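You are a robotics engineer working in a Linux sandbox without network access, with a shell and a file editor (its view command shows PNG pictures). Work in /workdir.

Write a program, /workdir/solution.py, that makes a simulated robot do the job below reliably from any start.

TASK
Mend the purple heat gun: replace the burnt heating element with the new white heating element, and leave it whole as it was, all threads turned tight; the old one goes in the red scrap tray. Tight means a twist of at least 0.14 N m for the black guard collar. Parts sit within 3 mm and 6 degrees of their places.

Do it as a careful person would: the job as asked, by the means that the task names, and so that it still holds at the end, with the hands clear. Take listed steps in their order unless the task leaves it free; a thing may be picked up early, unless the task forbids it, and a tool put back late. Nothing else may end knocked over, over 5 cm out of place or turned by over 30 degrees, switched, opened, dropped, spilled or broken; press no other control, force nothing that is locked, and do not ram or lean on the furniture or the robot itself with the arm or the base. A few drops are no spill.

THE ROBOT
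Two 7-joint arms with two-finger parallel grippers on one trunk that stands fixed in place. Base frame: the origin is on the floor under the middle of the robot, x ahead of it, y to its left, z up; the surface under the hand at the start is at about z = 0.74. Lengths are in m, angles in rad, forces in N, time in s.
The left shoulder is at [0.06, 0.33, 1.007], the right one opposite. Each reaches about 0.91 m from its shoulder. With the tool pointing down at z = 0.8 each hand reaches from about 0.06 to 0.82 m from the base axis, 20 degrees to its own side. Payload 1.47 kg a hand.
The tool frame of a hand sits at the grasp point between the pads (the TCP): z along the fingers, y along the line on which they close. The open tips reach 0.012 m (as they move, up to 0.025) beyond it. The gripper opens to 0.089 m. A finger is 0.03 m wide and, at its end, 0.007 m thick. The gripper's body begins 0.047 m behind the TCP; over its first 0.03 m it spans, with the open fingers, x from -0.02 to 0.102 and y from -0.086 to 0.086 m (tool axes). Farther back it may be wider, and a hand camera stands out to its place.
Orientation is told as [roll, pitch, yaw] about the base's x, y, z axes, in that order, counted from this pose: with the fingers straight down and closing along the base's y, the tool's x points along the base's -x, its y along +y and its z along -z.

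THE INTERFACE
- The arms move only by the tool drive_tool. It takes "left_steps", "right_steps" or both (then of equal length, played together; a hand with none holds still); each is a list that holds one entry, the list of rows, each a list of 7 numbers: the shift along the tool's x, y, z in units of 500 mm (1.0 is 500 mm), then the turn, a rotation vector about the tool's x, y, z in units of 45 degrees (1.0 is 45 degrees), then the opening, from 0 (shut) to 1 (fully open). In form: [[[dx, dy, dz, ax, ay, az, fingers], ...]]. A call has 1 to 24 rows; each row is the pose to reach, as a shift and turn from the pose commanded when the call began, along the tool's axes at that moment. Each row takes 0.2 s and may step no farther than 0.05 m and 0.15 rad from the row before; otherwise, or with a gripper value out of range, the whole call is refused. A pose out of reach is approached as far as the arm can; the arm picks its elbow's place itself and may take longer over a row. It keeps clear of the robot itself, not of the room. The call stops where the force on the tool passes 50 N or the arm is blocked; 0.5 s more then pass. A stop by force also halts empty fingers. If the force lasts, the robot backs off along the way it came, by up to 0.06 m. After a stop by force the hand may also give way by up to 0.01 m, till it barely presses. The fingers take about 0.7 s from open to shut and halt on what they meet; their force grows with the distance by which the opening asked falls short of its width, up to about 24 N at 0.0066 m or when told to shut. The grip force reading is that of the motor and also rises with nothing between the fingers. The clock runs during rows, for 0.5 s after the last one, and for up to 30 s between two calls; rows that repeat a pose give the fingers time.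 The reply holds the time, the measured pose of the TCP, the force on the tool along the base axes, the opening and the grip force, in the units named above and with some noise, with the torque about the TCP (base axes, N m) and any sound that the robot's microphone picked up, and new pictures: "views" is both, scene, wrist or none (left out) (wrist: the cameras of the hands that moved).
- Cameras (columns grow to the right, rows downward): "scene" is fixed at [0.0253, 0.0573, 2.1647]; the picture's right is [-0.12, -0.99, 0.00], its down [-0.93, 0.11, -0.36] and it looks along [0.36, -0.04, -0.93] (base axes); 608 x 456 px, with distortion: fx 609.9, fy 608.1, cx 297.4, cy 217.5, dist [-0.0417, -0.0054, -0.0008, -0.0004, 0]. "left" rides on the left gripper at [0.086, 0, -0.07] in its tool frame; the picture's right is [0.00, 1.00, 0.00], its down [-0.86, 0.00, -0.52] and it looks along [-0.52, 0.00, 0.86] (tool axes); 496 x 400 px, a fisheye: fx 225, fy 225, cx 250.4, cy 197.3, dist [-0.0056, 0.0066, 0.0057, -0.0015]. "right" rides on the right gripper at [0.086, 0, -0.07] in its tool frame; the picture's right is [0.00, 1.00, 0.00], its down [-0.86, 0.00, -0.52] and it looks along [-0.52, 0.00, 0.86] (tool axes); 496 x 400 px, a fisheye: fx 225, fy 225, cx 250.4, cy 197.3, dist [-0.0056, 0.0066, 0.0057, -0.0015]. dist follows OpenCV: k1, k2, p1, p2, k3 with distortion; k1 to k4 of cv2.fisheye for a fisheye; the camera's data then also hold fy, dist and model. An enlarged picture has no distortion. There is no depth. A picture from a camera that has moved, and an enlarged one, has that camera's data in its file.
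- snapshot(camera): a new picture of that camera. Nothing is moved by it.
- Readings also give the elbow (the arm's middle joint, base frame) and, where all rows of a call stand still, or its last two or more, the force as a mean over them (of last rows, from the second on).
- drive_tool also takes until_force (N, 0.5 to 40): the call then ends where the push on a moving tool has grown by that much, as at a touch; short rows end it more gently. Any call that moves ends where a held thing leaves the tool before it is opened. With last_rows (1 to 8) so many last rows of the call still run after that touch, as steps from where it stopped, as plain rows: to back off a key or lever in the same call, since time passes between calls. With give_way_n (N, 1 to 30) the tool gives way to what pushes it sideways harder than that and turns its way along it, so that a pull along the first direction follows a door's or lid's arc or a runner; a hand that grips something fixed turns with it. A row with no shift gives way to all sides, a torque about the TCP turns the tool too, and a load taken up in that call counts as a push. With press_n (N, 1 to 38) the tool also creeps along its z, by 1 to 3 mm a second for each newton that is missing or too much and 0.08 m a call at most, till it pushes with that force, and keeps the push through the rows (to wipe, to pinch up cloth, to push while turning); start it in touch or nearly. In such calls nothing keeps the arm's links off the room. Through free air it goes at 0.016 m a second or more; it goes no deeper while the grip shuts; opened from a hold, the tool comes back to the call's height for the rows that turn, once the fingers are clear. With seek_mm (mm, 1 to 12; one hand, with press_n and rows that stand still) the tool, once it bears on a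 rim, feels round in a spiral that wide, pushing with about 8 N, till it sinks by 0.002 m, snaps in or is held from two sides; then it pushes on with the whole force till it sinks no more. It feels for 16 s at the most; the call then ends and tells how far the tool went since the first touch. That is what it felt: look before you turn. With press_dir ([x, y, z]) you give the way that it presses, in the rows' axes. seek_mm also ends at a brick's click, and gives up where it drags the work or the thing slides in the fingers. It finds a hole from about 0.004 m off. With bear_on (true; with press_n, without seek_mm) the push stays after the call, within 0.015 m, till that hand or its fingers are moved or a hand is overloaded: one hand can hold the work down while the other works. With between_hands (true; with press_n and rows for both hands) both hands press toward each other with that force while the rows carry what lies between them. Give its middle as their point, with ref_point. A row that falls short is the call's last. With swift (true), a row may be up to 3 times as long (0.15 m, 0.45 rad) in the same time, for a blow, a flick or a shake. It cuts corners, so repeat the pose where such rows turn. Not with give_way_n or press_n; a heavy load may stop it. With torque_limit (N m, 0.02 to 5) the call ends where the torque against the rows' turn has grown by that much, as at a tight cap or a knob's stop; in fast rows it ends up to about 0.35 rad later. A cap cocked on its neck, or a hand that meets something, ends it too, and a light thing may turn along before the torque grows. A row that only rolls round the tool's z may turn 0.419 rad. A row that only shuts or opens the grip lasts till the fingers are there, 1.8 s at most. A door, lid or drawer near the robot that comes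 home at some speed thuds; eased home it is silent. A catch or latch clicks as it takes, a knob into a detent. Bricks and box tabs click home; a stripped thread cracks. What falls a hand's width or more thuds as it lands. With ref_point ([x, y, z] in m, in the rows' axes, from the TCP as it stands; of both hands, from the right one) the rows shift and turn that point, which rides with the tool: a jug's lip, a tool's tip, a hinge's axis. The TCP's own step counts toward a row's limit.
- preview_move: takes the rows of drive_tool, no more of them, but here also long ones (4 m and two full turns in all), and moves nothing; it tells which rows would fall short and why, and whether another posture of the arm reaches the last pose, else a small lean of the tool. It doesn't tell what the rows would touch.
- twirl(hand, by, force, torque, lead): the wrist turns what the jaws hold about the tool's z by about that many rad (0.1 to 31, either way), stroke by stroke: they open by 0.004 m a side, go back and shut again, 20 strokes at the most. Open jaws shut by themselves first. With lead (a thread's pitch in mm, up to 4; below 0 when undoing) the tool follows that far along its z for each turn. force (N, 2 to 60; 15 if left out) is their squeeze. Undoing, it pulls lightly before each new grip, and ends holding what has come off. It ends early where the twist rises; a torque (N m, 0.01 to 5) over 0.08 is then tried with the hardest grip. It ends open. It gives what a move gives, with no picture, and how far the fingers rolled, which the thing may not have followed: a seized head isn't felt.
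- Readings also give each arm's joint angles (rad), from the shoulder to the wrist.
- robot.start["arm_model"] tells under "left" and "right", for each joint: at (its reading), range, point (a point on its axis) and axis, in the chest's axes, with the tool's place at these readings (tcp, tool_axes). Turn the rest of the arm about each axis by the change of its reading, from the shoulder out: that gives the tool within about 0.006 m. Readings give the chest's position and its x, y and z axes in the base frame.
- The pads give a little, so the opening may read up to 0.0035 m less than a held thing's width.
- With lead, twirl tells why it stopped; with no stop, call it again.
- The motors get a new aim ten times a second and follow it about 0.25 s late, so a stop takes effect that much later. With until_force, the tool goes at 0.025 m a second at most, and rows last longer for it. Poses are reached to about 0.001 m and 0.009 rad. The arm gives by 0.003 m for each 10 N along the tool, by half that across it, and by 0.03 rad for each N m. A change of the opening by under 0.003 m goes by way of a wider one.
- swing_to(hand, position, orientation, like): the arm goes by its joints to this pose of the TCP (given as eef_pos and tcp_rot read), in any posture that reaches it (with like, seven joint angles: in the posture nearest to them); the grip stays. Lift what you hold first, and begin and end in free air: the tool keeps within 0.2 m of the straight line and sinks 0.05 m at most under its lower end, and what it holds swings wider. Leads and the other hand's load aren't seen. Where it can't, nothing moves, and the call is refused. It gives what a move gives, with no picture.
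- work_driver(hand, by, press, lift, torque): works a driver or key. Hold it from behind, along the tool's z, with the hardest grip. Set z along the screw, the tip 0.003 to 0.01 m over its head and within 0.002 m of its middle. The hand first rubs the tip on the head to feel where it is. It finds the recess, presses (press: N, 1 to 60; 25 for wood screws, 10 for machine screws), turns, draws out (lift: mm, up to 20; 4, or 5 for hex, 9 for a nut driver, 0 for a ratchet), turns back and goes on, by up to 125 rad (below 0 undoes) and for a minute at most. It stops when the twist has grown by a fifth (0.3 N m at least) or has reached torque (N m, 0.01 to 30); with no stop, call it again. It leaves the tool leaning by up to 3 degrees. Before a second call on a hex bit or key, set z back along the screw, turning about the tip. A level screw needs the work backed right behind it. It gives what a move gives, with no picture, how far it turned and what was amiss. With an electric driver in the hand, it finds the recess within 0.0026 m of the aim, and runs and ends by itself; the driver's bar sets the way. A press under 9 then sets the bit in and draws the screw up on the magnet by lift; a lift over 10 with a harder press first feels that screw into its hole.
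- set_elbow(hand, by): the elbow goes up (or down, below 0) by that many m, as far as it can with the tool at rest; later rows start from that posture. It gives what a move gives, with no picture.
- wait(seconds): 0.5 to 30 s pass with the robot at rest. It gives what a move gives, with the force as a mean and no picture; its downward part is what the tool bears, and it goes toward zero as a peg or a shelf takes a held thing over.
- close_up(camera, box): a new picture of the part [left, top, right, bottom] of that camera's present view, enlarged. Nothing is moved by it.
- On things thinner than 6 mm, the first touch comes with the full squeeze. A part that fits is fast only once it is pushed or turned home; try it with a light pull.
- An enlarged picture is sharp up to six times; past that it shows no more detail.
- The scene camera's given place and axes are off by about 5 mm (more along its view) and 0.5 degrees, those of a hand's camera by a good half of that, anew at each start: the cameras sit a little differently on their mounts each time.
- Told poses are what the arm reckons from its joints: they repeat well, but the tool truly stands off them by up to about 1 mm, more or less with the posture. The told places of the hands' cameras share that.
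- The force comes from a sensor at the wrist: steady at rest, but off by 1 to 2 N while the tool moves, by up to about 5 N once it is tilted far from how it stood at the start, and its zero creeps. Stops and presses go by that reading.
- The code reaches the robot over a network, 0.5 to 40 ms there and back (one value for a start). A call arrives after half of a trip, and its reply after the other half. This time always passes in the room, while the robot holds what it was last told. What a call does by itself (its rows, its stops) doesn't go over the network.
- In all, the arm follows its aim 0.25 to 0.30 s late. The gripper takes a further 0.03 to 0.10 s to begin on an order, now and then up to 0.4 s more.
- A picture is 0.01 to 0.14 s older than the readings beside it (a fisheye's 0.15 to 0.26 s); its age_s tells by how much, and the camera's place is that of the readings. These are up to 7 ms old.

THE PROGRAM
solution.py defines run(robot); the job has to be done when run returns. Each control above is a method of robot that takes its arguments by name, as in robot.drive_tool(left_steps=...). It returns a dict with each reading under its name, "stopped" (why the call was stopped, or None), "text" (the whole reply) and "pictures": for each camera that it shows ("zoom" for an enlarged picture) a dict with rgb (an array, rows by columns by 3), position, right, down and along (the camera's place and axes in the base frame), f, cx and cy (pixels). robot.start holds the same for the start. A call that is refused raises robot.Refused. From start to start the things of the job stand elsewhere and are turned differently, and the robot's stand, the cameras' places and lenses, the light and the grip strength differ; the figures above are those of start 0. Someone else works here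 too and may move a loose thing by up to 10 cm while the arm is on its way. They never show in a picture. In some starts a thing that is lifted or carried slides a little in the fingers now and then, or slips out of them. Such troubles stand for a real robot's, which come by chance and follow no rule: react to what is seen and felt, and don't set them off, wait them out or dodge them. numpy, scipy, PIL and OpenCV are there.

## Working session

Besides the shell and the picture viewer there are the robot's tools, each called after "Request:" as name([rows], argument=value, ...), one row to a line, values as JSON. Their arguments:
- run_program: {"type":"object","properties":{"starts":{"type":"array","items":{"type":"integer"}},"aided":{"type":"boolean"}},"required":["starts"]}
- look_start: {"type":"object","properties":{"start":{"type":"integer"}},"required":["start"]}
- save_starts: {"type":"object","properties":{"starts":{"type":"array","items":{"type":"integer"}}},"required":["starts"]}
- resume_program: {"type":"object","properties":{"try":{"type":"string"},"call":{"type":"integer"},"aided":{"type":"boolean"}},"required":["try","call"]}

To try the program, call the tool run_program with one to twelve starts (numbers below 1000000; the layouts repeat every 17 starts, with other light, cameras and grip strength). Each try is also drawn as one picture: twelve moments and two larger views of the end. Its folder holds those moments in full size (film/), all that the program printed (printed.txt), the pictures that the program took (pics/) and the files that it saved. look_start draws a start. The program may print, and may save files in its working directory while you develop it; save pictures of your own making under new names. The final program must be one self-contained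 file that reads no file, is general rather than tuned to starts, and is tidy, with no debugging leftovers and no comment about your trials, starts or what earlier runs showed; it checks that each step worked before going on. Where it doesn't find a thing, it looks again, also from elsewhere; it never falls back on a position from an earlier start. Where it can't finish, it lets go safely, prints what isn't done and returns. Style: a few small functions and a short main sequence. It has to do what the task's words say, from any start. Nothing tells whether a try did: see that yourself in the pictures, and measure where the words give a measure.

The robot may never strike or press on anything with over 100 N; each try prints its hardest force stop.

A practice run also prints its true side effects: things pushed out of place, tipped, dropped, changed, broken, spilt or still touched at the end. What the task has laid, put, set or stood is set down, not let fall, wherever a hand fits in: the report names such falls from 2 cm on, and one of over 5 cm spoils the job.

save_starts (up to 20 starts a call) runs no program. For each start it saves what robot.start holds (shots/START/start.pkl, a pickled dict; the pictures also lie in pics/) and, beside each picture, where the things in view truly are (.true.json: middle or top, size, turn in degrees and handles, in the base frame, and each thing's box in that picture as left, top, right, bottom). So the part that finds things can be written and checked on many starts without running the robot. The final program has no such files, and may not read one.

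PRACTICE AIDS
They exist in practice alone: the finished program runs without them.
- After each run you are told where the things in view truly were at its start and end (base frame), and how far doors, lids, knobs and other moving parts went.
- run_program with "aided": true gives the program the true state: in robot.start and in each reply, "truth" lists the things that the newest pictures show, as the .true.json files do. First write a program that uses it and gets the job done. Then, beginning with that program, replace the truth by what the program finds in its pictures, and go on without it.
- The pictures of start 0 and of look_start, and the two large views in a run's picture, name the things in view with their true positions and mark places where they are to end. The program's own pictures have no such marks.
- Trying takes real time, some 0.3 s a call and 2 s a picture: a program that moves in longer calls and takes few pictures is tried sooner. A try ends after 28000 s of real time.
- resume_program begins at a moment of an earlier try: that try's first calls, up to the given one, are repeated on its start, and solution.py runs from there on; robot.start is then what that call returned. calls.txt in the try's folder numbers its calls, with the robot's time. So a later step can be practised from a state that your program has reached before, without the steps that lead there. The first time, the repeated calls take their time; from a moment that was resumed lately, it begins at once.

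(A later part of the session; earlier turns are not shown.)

```bash
cd /workdir; cat dev/main.py | sed -n 380,760p
```

```text
        return bool(stopped)

    def go(self, pos=None, angles=None, step=0.03, rest=1, **options):
        """Moves in a straight line, and returns whether until_force ended the move."""
        pos = self.pos if pos is None else pos
        angles = np.array(self.angles if angles is None else angles, float)
        angles[2] = self.unwound(angles[2], pos)
        for _ in range(5):
            shift, turn = pos - self.pos, angles - self.angles
            count = int(max(np.linalg.norm(shift) / step, np.linalg.norm(turn) / 0.12)) + 1
            shares = np.minimum(1, np.arange(1, count + rest + 1) / count)[:24]
            poses = [(self.pos + share * shift, self.angles + share * turn) for share in shares]
            if self.drive(poses, **options):
                return True
            if count + rest <= 24:
                break
        short = np.linalg.norm(pos - self.pos) > 0.006 or abs(angles - self.angles).max() > 0.06
        if short and rest:
            raise Trouble(f'the {self.side} hand does not reach {pos.round(3)}')
        return False

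    def row(self, pos, angles):
        shift = (pos - self.pos) @ self.frame @ TOOL_AXES
        turn = Rotation.from_matrix(self.frame.T @ frame_of(angles)).as_rotvec() @ TOOL_AXES
        return [*map(float, shift / 0.5), *map(float, turn / (np.pi / 4)),
                float(min(1, self.grip / FULL_OPENING))]

    def settle(self, pos, angles):
        for _ in range(3):
            self.go(pos, angles, step=0.015)
            if apart(pos, self.pos) < 0.0004:
                break

    def touch(self, depth, force=2.5):
        """Sinks slowly, and returns whether it met something."""
        return self.go(self.pos - depth * UP, step=0.002, rest=0, until_force=force)

    def lower(self, pos, angles=None):
        """Comes down gently through what should be free air."""
        if self.go(pos, angles, step=0.01, until_force=7):
            raise Trouble(f'something is in the way of the {self.side} hand')

    def rise(self):
        if self.pos[2] < CLEAR - 0.005:
            self.go(at_height(self.pos, min(CLEAR, self.pos[2] + 0.03)), step=0.006, rest=0)
            self.go(self.drawn_in(self.pos, REACH, CLEAR), rest=0,
                    step=0.012 if self.pos[2] > SOCKET_TOP else 0.03)

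    def swing(self, pos, yaw):
        """Swings by the joints to high over a point, which also sets the elbow straight. Where
        the arm finds no way for that, it goes there in a straight line."""
        self.go(self.drawn_in(self.pos, 0.45, HIGH), step=0.045, rest=0)
        ahead, pos = self.yaw_at(pos, 0), self.drawn_in(pos, 0.45, HIGH)
        like = np.array([-self.sign * ahead, 0, 0, 1.7, 0, 1.5,
                         wrap(self.sign * (yaw - ahead) - np.pi, -0.35)])
        try:
            self.note(self.robot.swing_to(hand=self.side, position=pos.tolist(),
                                          orientation=[0, 0, float(wrap(yaw))], like=like.tolist()))
        except self.robot.Refused:
            self.go(pos, [0, 0, yaw], step=0.04, rest=0)

    def travel(self, pos, angles):
        """Goes up, across and down to a pose."""
        if apart(pos, self.pos) > 0.01 or not alike(angles, self.angles, 0.2):
            self.rise()
            turn = abs(self.unwound(angles[2], pos) - self.angles[2])
            if turn > 1.8 or abs(self.joints[2]) > 0.7 or apart(pos, self.pos) > 0.46:
                self.swing(pos, angles[2])
            self.go(self.drawn_in(pos, REACH, max(CLEAR, pos[2])), angles, step=0.04)
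        if np.linalg.norm(pos - self.pos) > 0.003:
            self.lower(pos, angles)

    def home(self):
        spot = np.array([0.32, 0.42 * self.sign, HIGH])
        if np.linalg.norm(self.pos - spot) > 0.02:
            self.rise()
            self.swing(spot, self.yaw_at(spot))

    def fingers(self, opening):
        self.grip = opening
        self.go()

    def take_up(self, part):
        """Counts a part as held, if the fingers are as wide as it is."""
        if abs(self.opening - part.width) > 0.004:
            raise lose(part, 'is not between the fingers')
        self.part, self.grip = part, 0
        self.hold = Pose((part.pose.centre - self.pos) @ self.frame, self.frame.T @ part.pose.frame)

    def grasp(self, part, pos):
        part.lost = True
        self.lower(pos)
        self.fingers(0)
        self.take_up(part)
        part.lost = False

    def draw_off(self, load):
        """Lifts the held part off the gun, and checks by the load that it has come free."""
        part, pos = self.part, self.pos
        self.go(pos + 0.016 * UP, step=0.004, rest=2)
        if self.load > load + 3:
            self.go(pos, step=0.003)
            self.release(0.018)
            raise Trouble(f'the {part.name} sticks in the gun')

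    def release(self, gap):
        part, self.part = self.part, None
        self.fingers(part.width + gap)

    def twirl(self, **how):
        stopped = self.note(self.robot.twirl(hand=self.side, **how))
        self.grip = self.opening
        return stopped

    def corrected(self, picture):
        """The picture, with the camera's place put right."""
        shift, turn = self.camera_error.reshape(2, 3) @ self.frame.T
        axes = [picture[key] for key in ('right', 'down', 'along')]
        return dict(picture, position=picture['position'] + shift,
                    axes=Rotation.from_rotvec(turn).apply(axes))

    def snapshot(self):
        return self.corrected(self.robot.snapshot(camera=self.side)['pictures'][self.side])

    def close_up(self, point, radius):
        point = (point - self.pos) @ self.frame
        half = max(42, self.mount['f'] * radius / np.linalg.norm(point - self.mount['position']))
        size = np.array(self.mount['rgb'].shape[1::-1])
        half = min(half, size.min() / 2)
        middle = np.clip(project(self.mount, point), half, size - half)
        box = [int(edge) for edge in (*(middle - half), *(middle + half))]
        return self.corrected(self.robot.close_up(camera=self.side, box=box)['pictures']['zoom'])

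    def see(self, part, *guesses, table_colour=None, **options):
        """Looks for a part about guesses (pose and span), and returns whether it is there.
        A held part's spin is taken to be as before where its pins don't tell it."""
        pose, span = guesses[0]
        self.picture = picture = self.close_up(pose.centre, 0.038 + np.median(span[:3]) / 1000)
        if table_colour is not None:
            picture = masked(picture, part, table_colour)
        held, fits = part is self.part, best_fits(picture, part, guesses, **options)
        score, (centre, frame) = max(fits, key=lambda found: found[0] + 0.12 * (
            held and np.linalg.norm(found[1].centre - part.pose.centre) < 0.004))
        if score < part.least * (0.9 if held else 1):
            return False
        if 'mask' in picture and part.pinned and not has_shade(picture, part, centre, table_colour):
            return False
        eye = picture['position'] - centre
        hidden = eye @ frame[:, 2] > 0.45 * np.linalg.norm(eye)
        if part.pose and (hidden and part.pinned or held and not span[5]):
            frame = with_axis(part.pose.frame, frame[:, 2])
        part.pose, part.lost = Pose(centre, frame), False
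        return True

    def measure_hold(self):
        """Looks how far the part has slid and swung in the fingers, and tells if it shows."""
        part = self.part
        sunk = Pose(part.pose.centre - 0.014 * UP, with_axis(self.frame, part.pose.frame[:, 2]))
        seen = (self.see(part, (sunk, [32, 3, 28, 3, 60, 0]), (part.pose, [4, 4, 4, 4, 4, 0]),
                         mesh=3.5, starts=8)
                and self.see(part, (part.pose, [4, 4, 6, 6, 6, 35 * part.pinned]), starts=4))
        if seen:
            self.take_up(part)
        return seen

    def pose_for(self, goal):
        """The hand's position and angles that bring the held part to a pose."""
        frame = goal.frame @ self.hold.frame.T
        return goal.centre - frame @ self.hold.centre, Rotation.from_matrix(frame).as_euler('xyz')

    def resting_pose(self, point):
        """The hand's position and angles that put the held part on a point: a tube or collar
        upright if it can be, else lying with its lower end to the left and any pins level."""
        _, pins, axis = self.hold.frame.T
        lean = np.arctan2(axis[0], axis[2])
        pitch = min(1.1, wrap(np.pi - 2 * lean, 2.0) / 2)
        if -0.9 < lean < 0.75 and not self.part.pinned:
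            angles = [0, -lean, 0.2 * self.sign]
        elif pitch < 0.3:
            angles = [-rolled(self.part, pins), pitch, -np.pi / 2 * np.sign(axis[0])]
        else:
            angles = [0, pitch, np.pi / 2 * self.sign]
        frame = frame_of(angles)
        centre = self.part.resting(point, frame @ self.hold.frame).centre
        return centre - frame @ self.hold.centre, angles

    def set_down(self, point, by_eye=True):
        """Puts the held part down on a point by touch, and lets go without rolling it."""
        part = self.part
        self.travel(*self.resting_pose(point + 0.065 * UP))
        seen = by_eye and self.measure_hold()
        pos, angles = self.resting_pose(point)
        if seen:
            move = self.lower if alike(angles, self.angles, 0.8) else self.travel
            move(pos + 0.02 * UP, angles)
        if not self.touch(self.pos[2] - TABLE) or seen and self.pos[2] > pos[2] + 0.01:
            raise Trouble(f'the {part.name} finds no level ground')
        lying = not stance(part.pose.frame)
        self.release(0.0035 if lying else 0.018)
        self.go(rest=4 * lying)
        self.go(self.pos + 0.016 * UP, step=0.003, rest=0)
        self.go(self.pos + 0.04 * UP)
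        part.lost = not seen

    def rub(self):
        """Rubs the held part round a small spiral under a light push, and tells if it sank."""
        start, angles = self.pos, self.angles
        spiral = [start + 0.001 * s * heading(14 * s) for s in np.sqrt(np.arange(1, 25) / 24)]
        for points in np.split(np.array(spiral), 4):
            self.drive([(at_height(point, self.pos[2]), angles) for point in points],
                       press_n=3, press_dir=(-UP @ self.frame @ TOOL_AXES).tolist())
            if self.pos[2] < start[2] - 0.0015:
                return True
        return False

    def sink(self, z):
        """Feels its way down to a height, and returns whether it got there."""
        slack = 0.006 if self.part.pinned else 0.002
        for _ in range(4):
            self.touch(self.pos[2] - z + 0.004, 3.5)
            if self.pos[2] < z + slack or self.part.pinned and self.latched():
                return True
            if not self.rub():
                break
        return False

    def insert(self, goal, entry):
        """Lowers the held part by its entry depth to its seat. Where it stays on an edge, it is
        lifted and tried a little aside."""
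        aims = [0.0005 * np.sqrt(k) * heading(2.4 * k) for k in range(22)]
        for count in (8, 22):
            if not self.measure_hold():
                break
            pos, angles = self.pose_for(goal)
            z = pos[2] + entry + 0.003
            for aim in aims[:count]:
                self.settle(at_height(pos + aim, z), angles)
                if self.sink(pos[2]):
                    return
                z = self.pos[2] + 0.003
                self.go(at_height(self.pos, z), rest=0)
            self.go(at_height(self.pos, pos[2] + entry + 0.012), step=0.01)
        raise Trouble(f'the {self.part.name} does not go in')


def rolled(part, pins):
    """How far the fingers roll with an element's pins, which is not at all if those lie level."""
    tilt = slope(pins[2], pins[1])
    return 0.28 * np.sign(tilt) * (part.pinned and abs(tilt) > 0.35)


def lose(part, why):
    """Marks a part as to be looked for, and returns the trouble to raise."""
    part.lost = True
    return Trouble(f'the {part.name} {why}')


# ---------------------------------------------------------------- the bench

class Bench:
    """The two hands and the things on the table: finding, taking and parking them."""

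    def __init__(self, robot):
        sounds = []
        self.left, self.right = Hand(robot, 'left', sounds), Hand(robot, 'right', sounds)
        self.hands = self.left, self.right
        element = dict(edges=ELEMENT_EDGES, width=0.026, length=0.061, seat=SOCKET_TOP + 0.0195,
                       hold=0.012, pinned=True, least=0.62)
        self.parts = self.collar, self.tube, self.old, self.new = (
            Part('collar', COLLAR_EDGES, 0.051, 0.030, SOCKET_TOP, hold=0.003, least=0.66,
                 blur=0.35, shades=(0, 0.5)),
            Part('tube', TUBE_EDGES, 0.0325, 0.066, SOCKET_TOP + 0.029, least=1.0),
            Part('burnt element', shades=(0, 0.5), **element),
            Part('white element', shades=(0.42, 9), **element))
        self.socket = Part('socket', SOCKET_EDGES, 0.029, 0.003, SOCKET_TOP)
        self.gun = self.handle = self.tray = None
        self.fitter = None          # the hand that works over the gun
        self.clutter = []           # low things round the part that was found last
        self.blocked = []           # spots where a part could not be put down
        self.failed = []            # grips that did not work

    def use(self, hand):
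        """Sends the other hand out of the way."""
        (self.left if hand is self.right else self.right).home()
        return hand

    def nearest(self, point):
        return min(self.hands, key=lambda hand: apart(point, hand.shoulder))

    def seated(self, part, above=0.0):
        return Pose(at_height(self.gun, part.seat + above), UPRIGHT)

    def on_gun(self, part):
        return apart(part.pose.centre, self.gun) < 0.03 and part.pose.centre[2] > SOCKET_TOP - 0.01

    def others(self, part):
        return [other.pose.centre for other in self.parts if other is not part and other.pose]

    def along_gun(self):
        return [self.gun + along * self.handle for along in np.arange(0, 0.13, 0.02)]

    def find_colour(self, name, coloured, z):
        for lookout in (None, (0.36, 0.15), (0.45, 0.35), (0.3, 0.3)):
            for hand in self.hands if lookout else ():
                spot = np.array([lookout[0], lookout[1] * hand.sign, HIGH])
                hand.travel(spot, [0, 0, 0.3 * hand.sign])
            area, middle = max((patch(hand.snapshot(), coloured, z) for hand in self.hands),
                               key=lambda found: found[0])
            if area > 0.003:
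                return middle
        raise Trouble(f'the {name} is not to be seen')

    def find_nozzle(self):
        self.gun = body = self.find_colour('heat gun', is_purple, TABLE + 0.07)
        hand = self.use(self.nearest(body))
        for shift in ((-0.09, 0.03), (-0.05, -0.06), (-0.15, 0.1)):
            spot = hand.drawn_in(body + [*shift, 0], 0.56, HIGH)
            hand.travel(spot, [0, 0, hand.yaw_at(spot, 0.4)])
            wide = self.seated(self.tube), [110, 110, 4, 0, 0, 0]
            if hand.see(self.tube, wide, mesh=4, starts=6):
                self.gun = self.tube.pose.centre
                self.handle = heading(bearing(body - self.gun))
                self.fitter = self.nearest(self.gun)
                return
        raise Trouble('the nozzle is not to be seen')

    def calibrate(self, hand):
        """The nozzle stands still: how it seems to move from view to view is the camera's error."""
        rim = at_height(self.gun, self.tube.seat + 0.033)
        views = [(rim + 0.045 * UP, [0, 0, yaw])
                 for yaw in hand.yaw_at(rim, np.array([3.8, 2.2, 0.6]))
                 if apart(rim, hand.shoulder) < REACH]
        views += [(rim + 0.02 * heading(yaw) + 0.085 * UP, [0, UNDER, yaw])
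                  for yaw in hand.yaw_at(rim, np.array([0.3, 0.8, 1.3]))]
        hand.camera_error = np.zeros(6)
        self.use(hand).travel(*views[0])
        terms = [np.diag([0, 0, 0.8] + [0.13] * 3 + [0.08] * 3)]
        values = [terms[0][:, 2] * rim[2]]
        for view in views:
            hand.go(*view, rest=2)
            if hand.see(self.tube, (self.seated(self.tube), [12, 12, 12, 0, 0, 0])):
                seen = self.tube.pose.centre + 0.033 * UP
                ray = seen - hand.pos - hand.frame @ hand.mount['position']
                terms.append(np.hstack([UPRIGHT, -hand.frame, np.cross(UPRIGHT, ray) @ hand.frame]))
                values.append(seen)
        if len(values) < 4:
            raise Trouble('the nozzle does not show from close by')
        solved = np.linalg.lstsq(np.vstack(terms), np.concatenate(values), rcond=None)[0]
        self.gun, hand.camera_error = solved[:3], solved[3:]

    def over_gun(self, z=CLEAR):
        hand = self.use(self.fitter)
        hand.travel(at_height(self.gun, z), [0, 0, hand.yaw_at(self.gun)])
        return hand

    def sight(self, part):
        """Checks from above that a part is seated on the gun, and takes the gun's place from it."""
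        hand = self.over_gun(CLEAR - 0.035)
        seen = hand.see(part, (self.seated(part), [8, 8, 0 if part.pinned else 8, 0, 0, 0]))
        if not seen or abs(part.pose.centre[2] - part.seat) > 0.0025:
            raise lose(part, 'is not in its seat')
        self.gun = part.pose.centre
        return hand

    def fell_back(self, part):
        """Looks whether a part that got lost over the gun has stayed on it."""
        if not self.on_gun(part) or part.pinned and self.on_gun(self.tube):
            return False
        hand = self.over_gun()
        if part.pinned:
            return (not hand.see(self.socket, (self.seated(self.socket), [6, 6, 3, 0, 0, 20]))
                    and hand.see(part, (self.seated(part), [8, 8, 0, 0, 0, 0])))
        return hand.see(part, (self.seated(part, 0.032), [12, 12, 40, 25, 25, 0]), mesh=4, starts=6)

    def search(self, part):
        """Looks for a lost part, beginning where it was last."""
        part.lost = True
        if part.pose and self.fell_back(part):
            return
        last = part.pose.centre if part.pose else self.gun + [-0.12, 0.1, 0]
        tiles = [np.array([self.gun[0] + x, y, 0]) for x in (-0.16, 0.06)
```

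```bash
cd /workdir; cat dev/main.py | sed -n 760,1120p
```

```text
        tiles = [np.array([self.gun[0] + x, y, 0]) for x in (-0.16, 0.06)
                 for y in (-0.36, -0.12, 0.12, 0.36)]
        tiles.sort(key=lambda tile: apart(tile, last) + 0.2 * (tile[1] * last[1] < 0))
        for turned in (0.6, 2.6):
            for tile in [last] + tiles:
                hand = self.use(self.nearest(tile))
                spot = hand.drawn_in(tile, 0.61, CLEAR + 0.013)
                hand.travel(spot, [0, 0, hand.yaw_at(spot, turned)])
                if self.spy(hand, part, tile):
                    return
        raise Trouble(f'the {part.name} is not to be seen')

    def spy(self, hand, part, tile):
        """Picks the likeliest places from a wide picture, and looks closely at each."""
        ways = (0, -1) if part.pinned else (1, 0, -1)
        picture = hand.close_up(at_height(tile, TABLE), 0.155)
        colour = np.percentile(picture['rgb'], 80, axis=(0, 1))
        guesses = [part.on_table(tile, 135, way) for way in ways]
        picture, tried = masked(picture, part, colour), []
        for score, pose in best_fits(picture, part, guesses, mesh=5, starts=8):
            taken = tried + self.others(part) + self.along_gun()
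            fresh = all(apart(pose.centre, spot) > 0.028 for spot in taken)
            if score > 0.27 and fresh and len(tried) < 2:
                tried.append(pose.centre)
                guesses = [part.on_table(pose.centre, 25, way) for way in ways]
                if hand.see(part, *guesses, table_colour=colour, starts=6):
                    self.clutter = low_things(hand.picture, colour)
                    return True
        return False

    def confirm(self, hand, part):
        """Takes a close look at a part, and returns whether it is still where it was."""
        if self.on_gun(part):
            return hand.see(part, (part.pose, [6, 6, 8, 6, 6, 0]))
        guess = part.on_table(part.pose.centre, 12, stance(part.pose.frame))
        return hand.see(part, guess, starts=8)

    def user(self, part):
        return self.right if part.pinned else self.fitter

    def loose(self):
        return [part for part in self.parts if part.pose and not self.on_gun(part)]

    def room(self, part, pos, angles):
        """How far the fingers, opened round a part, and the hand keep off all else."""
        posts = [(*self.gun[:2], 0.035, self.tube.seat + 0.035),
                 (*self.tray[:2], 0.07, TABLE + 0.035)]
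        posts += [(*point[:2], 0.035, SOCKET_TOP) for point in self.along_gun()]
        posts += [(*other.pose.centre[:2], 0.03, 2 * other.pose.centre[2] - TABLE)
                  for other in self.loose() if other is not part]
        return min(0.02, clearance(pos, angles, 1.4 * part.width, posts + self.clutter))

    def ways_to_take(self, part):
        """Hands, their angles and the places along a part to take it at, the handiest first.
        A part that lies ready before the gun is taken so that it can be stood up."""
        centre, (_, pins, axis), way = part.pose.centre, part.pose.frame.T, stance(part.pose.frame)
        hand = self.user(part)
        if apart(centre, hand.shoulder) > 0.62 and not self.on_gun(part):
            hand = self.nearest(centre)
        if way < 0 or way and part.pinned:
            return [(hand, [0, UNDER, yaw], way * part.hold)
                    for yaw in (0, -0.6, 0.6, 1.2 * hand.sign)]
        if way:
            return [(hand, [0, 0, yaw], part.hold)
                    for yaw in hand.yaw_at(centre, np.arange(0.6, 3.1, 0.6))]
        yaw = bearing(axis)
        roll = rolled(part, pins @ frame_of([0, 0, yaw]))
        ways = [(hand, angles, hold) for angles in ([roll, 0, yaw], [-roll, 0, yaw + np.pi])
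                for hold in np.linspace(part.hold, -0.008, 4)]
        if (axis[1] < -0.92 and not roll and centre[0] < self.gun[0] - 0.08 and centre[1] > -0.2
                and apart(centre, self.right.shoulder) < 0.62):
            ways.insert(0, (self.right, [0, OVER, yaw], part.hold))
        return ways

    def best_grip(self, part):
        """The grip with the most room that has not failed yet."""
        grips = []
        for rank, (hand, angles, hold) in enumerate(self.ways_to_take(part)):
            pos = part.pose.centre + hold * part.pose.frame[:, 2] + 0.017 * frame_of(angles)[:, 2]
            pos[2] = max(pos[2], TABLE + 0.028 + 0.013 * abs(angles[0]))
            merit = 0 if self.on_gun(part) else self.room(part, pos, angles)
            if angles[1] == OVER:
                merit += 0.03 if merit > 0.006 else -0.03
            merit += 0.003 * (apart(pos, hand.pos) < 0.03 and alike(angles, hand.angles, 0.3))
            merit -= 0.06 * sum(apart(pos, grip.pos) < 0.005 and alike(angles, grip.angles, 0.3)
                                for grip in self.failed)
            grips.append(Grip(merit - 0.0003 * rank, hand, pos, angles))
        return max(grips, key=lambda grip: grip.merit)

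    def close_in(self, part):
        """Looks at a part from just above, grips it if it still lies so, and tells if it did."""
        _, hand, pos, angles = self.best_grip(part)
        hand.fingers(1.4 * part.width)
        hand.travel(pos + 0.05 * UP, angles)
        part.lost = not self.confirm(hand, part)
        grip = self.best_grip(part)
        if part.lost or grip.hand is not hand or not alike(grip.angles, angles, 0.7):
            return False
        hand.settle(grip.pos + 0.04 * UP, grip.angles)
        load = hand.load
        self.failed.append(grip)
        hand.grasp(part, grip.pos)
        self.failed.pop()
        if self.on_gun(part):
            hand.draw_off(load)
        return True

    def pick(self, part):
        """Takes a part from wherever it has got to, and returns the hand that holds it."""
        if part is self.collar and self.on_gun(part) and part.pose.centre[2] < part.seat + 0.01:
            return self.unscrew()
        for _ in range(5):
            hand = self.use(self.best_grip(part).hand)
            with self.gun_held() if part.pinned and self.on_gun(part) else nullcontext():
                taken = self.close_in(part)
            if taken:
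                return self.use(hand)
            if part.lost:
                self.search(part)
        raise Trouble(f'the {part.name} does not stay put')

    @contextmanager
    def gun_held(self):
        """The left hand holds the gun down by its barrel, as the socket's catch could lift it."""
        hand, angles = self.use(self.left), [0, -0.9, -np.pi / 2]
        back = frame_of(angles)[:, 2]
        pos = at_height(self.gun, TABLE + 0.08) + 0.017 * back
        hand.fingers(FULL_OPENING)
        hand.travel(pos + 0.06 * back, angles)
        try:
            hand.lower(pos, angles)
            hand.fingers(0)
            if abs(hand.opening - BARREL) > 0.008:
                raise Trouble('the gun is not between the fingers')
            yield
        finally:
            hand.fingers(FULL_OPENING)
            hand.go(pos + 0.16 * back, step=0.015)

    def onto_collar(self, hand, z):
        """Sets the open fingers round the collar, square to the thread."""
        hand.fingers(self.collar.width + 0.018)
        angles = [0, 0, hand.yaw_at(self.gun)]
        hand.settle(at_height(self.gun, min(hand.pos[2], SOCKET_TOP + 0.09)), angles)
        hand.lower(at_height(self.gun, z + 0.0205), angles)

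    def unscrew(self):
        hand, collar = self.sight(self.tube), self.collar
        self.onto_collar(hand, collar.pose.centre[2])
        if 'come off' not in hand.twirl(by=-20, force=24, torque=1.0, lead=-3):
            raise lose(collar, 'does not come off')
        collar.pose = Pose(hand.pos - 0.021 * UP, hand.frame)
        hand.take_up(collar)
        return hand

    def put_aside(self, hand):
        """Puts the held part down before the gun, where it and the others are best taken again."""
        part = hand.part

        def merit(spot):
            pos, angles = hand.resting_pose(spot)
            part.pose = part.resting(spot, frame_of(angles) @ hand.hold.frame)
            crowd = min(0.11, *(apart(spot, other) for other in self.others(part) + self.blocked))
            far = apart(spot, hand.shoulder) > 0.65 or apart(spot, self.user(part).shoulder) > 0.61
            liked = 0.2 if stance(part.pose.frame) else -0.09
            return (sum(self.best_grip(other).merit for other in self.loose()) + crowd - far
                    + 2 * self.room(part, pos, angles) - 0.01 * abs(spot[1] - liked))

        spot = max((np.array([self.gun[0] - 0.17, y, TABLE]) for y in np.arange(-0.27, 0.31, 0.03)),
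                   key=merit)
        self.blocked.append(spot)
        hand.set_down(spot, by_eye=len(self.blocked) < 3)
        self.blocked.clear()

    def fetch(self, part):
        """Gets a part into the hand that is to use it, the right way round."""
        for _ in range(8):
            hand = self.pick(part)
            upness = hand.hold.frame[2, 2]
            usable = part is self.old or (0.3 < upness < 0.94 if part.pinned else upness > 0.94)
            if hand is self.user(part) and usable:
                return hand
            self.put_aside(hand)
        raise Trouble(f'the {part.name} does not come to lie handy')

    def look_for_tray(self, hand, angles):
        for _ in range(3):
            before = self.tray
            beside = before + 0.17 * frame_of(angles)[:, 2] - [0.14, 0, 0]
            hand.travel(at_height(beside, CLEAR), angles)
            self.tray = self.find_colour('tray', is_red, TABLE + 0.02)
            if apart(before, self.tray) < 0.025:
                return

    def free_hands(self):
        """Puts down what is still held, and lifts both hands clear."""
        for hand in self.hands:
            if hand.part:
                self.put_aside(hand)
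            elif hand.pos[2] < CLEAR - 0.005:
                hand.fingers(max(hand.opening + 0.008, 0.04))
            hand.rise()

    def recover(self):
        self.free_hands()
        for part in self.parts:
            if part.lost:
                self.search(part)


# ---------------------------------------------------------------- the steps

def survey(bench):
    bench.tray = bench.find_colour('tray', is_red, TABLE + 0.02)
    bench.find_nozzle()
    for hand in sorted(bench.hands, key=lambda hand: hand is bench.fitter):
        bench.calibrate(hand)
    for part in (bench.collar, bench.tube, bench.old):
        part.pose = bench.seated(part)


def lay_out(bench, part):
    if part.pose is None:
        bench.search(part)
    if bench.best_grip(part).angles[1] != OVER:
        bench.put_aside(bench.pick(part))


def take_off(bench, part):
    if bench.on_gun(part):
        bench.put_aside(bench.pick(part))


def scrap(bench, part):
    hand = bench.fetch(part)
    angles = hand.resting_pose(bench.tray)[1]
    bench.look_for_tray(hand, angles)
    hand.set_down(at_height(bench.tray, TABLE + 0.004))
    seen = bench.confirm(hand, part)
    bench.look_for_tray(hand, angles)
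    if not seen or apart(part.pose.centre, bench.tray) > 0.04:
        raise lose(part, 'is not in the tray')


def plug_in(bench, part):
    hand, socket = bench.fetch(part), bench.socket
    hand.go(hand.pos + 0.03 * UP, step=0.006)
    hand.measure_hold()
    pins = frame_of([0, UNDER, 0]) @ hand.hold.frame[:, 1]
    yaw = slope(pins[0], pins[1])
    hand.travel(at_height(bench.gun + 0.015 * heading(yaw), SOCKET_TOP + 0.1), [0, UNDER, yaw])
    if not hand.see(socket, (bench.seated(socket), [8, 8, 3, 0, 0, 35])):
        raise Trouble('the socket does not show')
    way_round = np.sign(socket.pose.frame[:, 1] @ part.pose.frame[:, 1])
    goal = Pose(socket.pose.centre + (part.seat - socket.seat) * UP,
                socket.pose.frame * [way_round, way_round, 1])
    hand.measure_hold()
    hand.lower(hand.pose_for(goal)[0] + 0.03 * UP)
    hand.insert(goal, 0.011)
    hand.touch(0.01, 10)
    if hand.latched():
        hand.release(0.02)
        hand.go(hand.pos + 0.05 * hand.frame[:, 2], step=0.015, rest=0)
    if not hand.latched():
        raise Trouble(f'the {part.name} has not snapped home')


def put_on(bench, part, onto, above=0.0):
    """Fetches the tube or the collar and lowers it over what is seated on the gun."""
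    if not bench.on_gun(part):
        bench.sight(onto)
    hand = bench.fetch(part)
    bench.over_gun()
    hand.insert(Pose(bench.seated(part, above).centre, with_axis(part.pose.frame, UP)), 0.06)
    hand.release(0.018)
    return hand


def refit_tube(bench):
    if not bench.fitter.latched():
        take_off(bench, bench.tube)
        plug_in(bench, bench.new)
    put_on(bench, bench.tube, bench.new)
    if not bench.sight(bench.tube).latched():
        raise Trouble('the element has come loose')


def refit_collar(bench):
    collar = bench.collar
    if not bench.fitter.latched():
        take_off(bench, collar)
        refit_tube(bench)
    hand = put_on(bench, collar, bench.tube, THREAD)
    bench.onto_collar(hand, collar.seat + THREAD)
    before = hand.pos[2]
    stopped = hand.twirl(by=20, force=20, torque=0.3, lead=3)
    gap = THREAD - (before - hand.pos[2])
    hand.fingers(collar.width + 0.02)
    if bench.sight(bench.tube).see(collar, (bench.seated(collar), [1, 1, 9, 0, 0, 0])):
        gap = collar.pose.centre[2] - collar.seat
    if 'twist' not in stopped or gap > 0.003:
        raise lose(collar, 'is not screwed home')
    if not hand.latched():
        raise Trouble('the element has come loose')


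def attempt(errors, *actions):
    """Tries some actions in turn until they all work, and returns whether they did."""
    for _ in range(6):
        try:
            for action in actions:
                action()
            return True
        except errors as trouble:
            print('Trouble:', trouble)
    return False


def plan(bench):
    return [
        ('find the heat gun and the tray', lambda: survey(bench)),
        ('lay out the white element', lambda: lay_out(bench, bench.new)),
        ('unscrew the collar', lambda: take_off(bench, bench.collar)),
        ('take off the tube', lambda: take_off(bench, bench.tube)),
        ('put the burnt element in the tray', lambda: scrap(bench, bench.old)),
        ('plug in the white element', lambda: plug_in(bench, bench.new)),
        ('put the tube back', lambda: refit_tube(bench)),
        ('screw the collar on tight', lambda: refit_collar(bench)),
    ]


def run(robot):
    bench, errors = Bench(robot), (Trouble, robot.Refused)
    steps = plan(bench)
    while steps and attempt(errors, bench.recover, steps[0][1]):
        steps.pop(0)
    if steps:
        print('Not done:', '; '.join(name for name, _ in steps))
    attempt(errors, bench.free_hands, bench.left.home, bench.right.home)
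```

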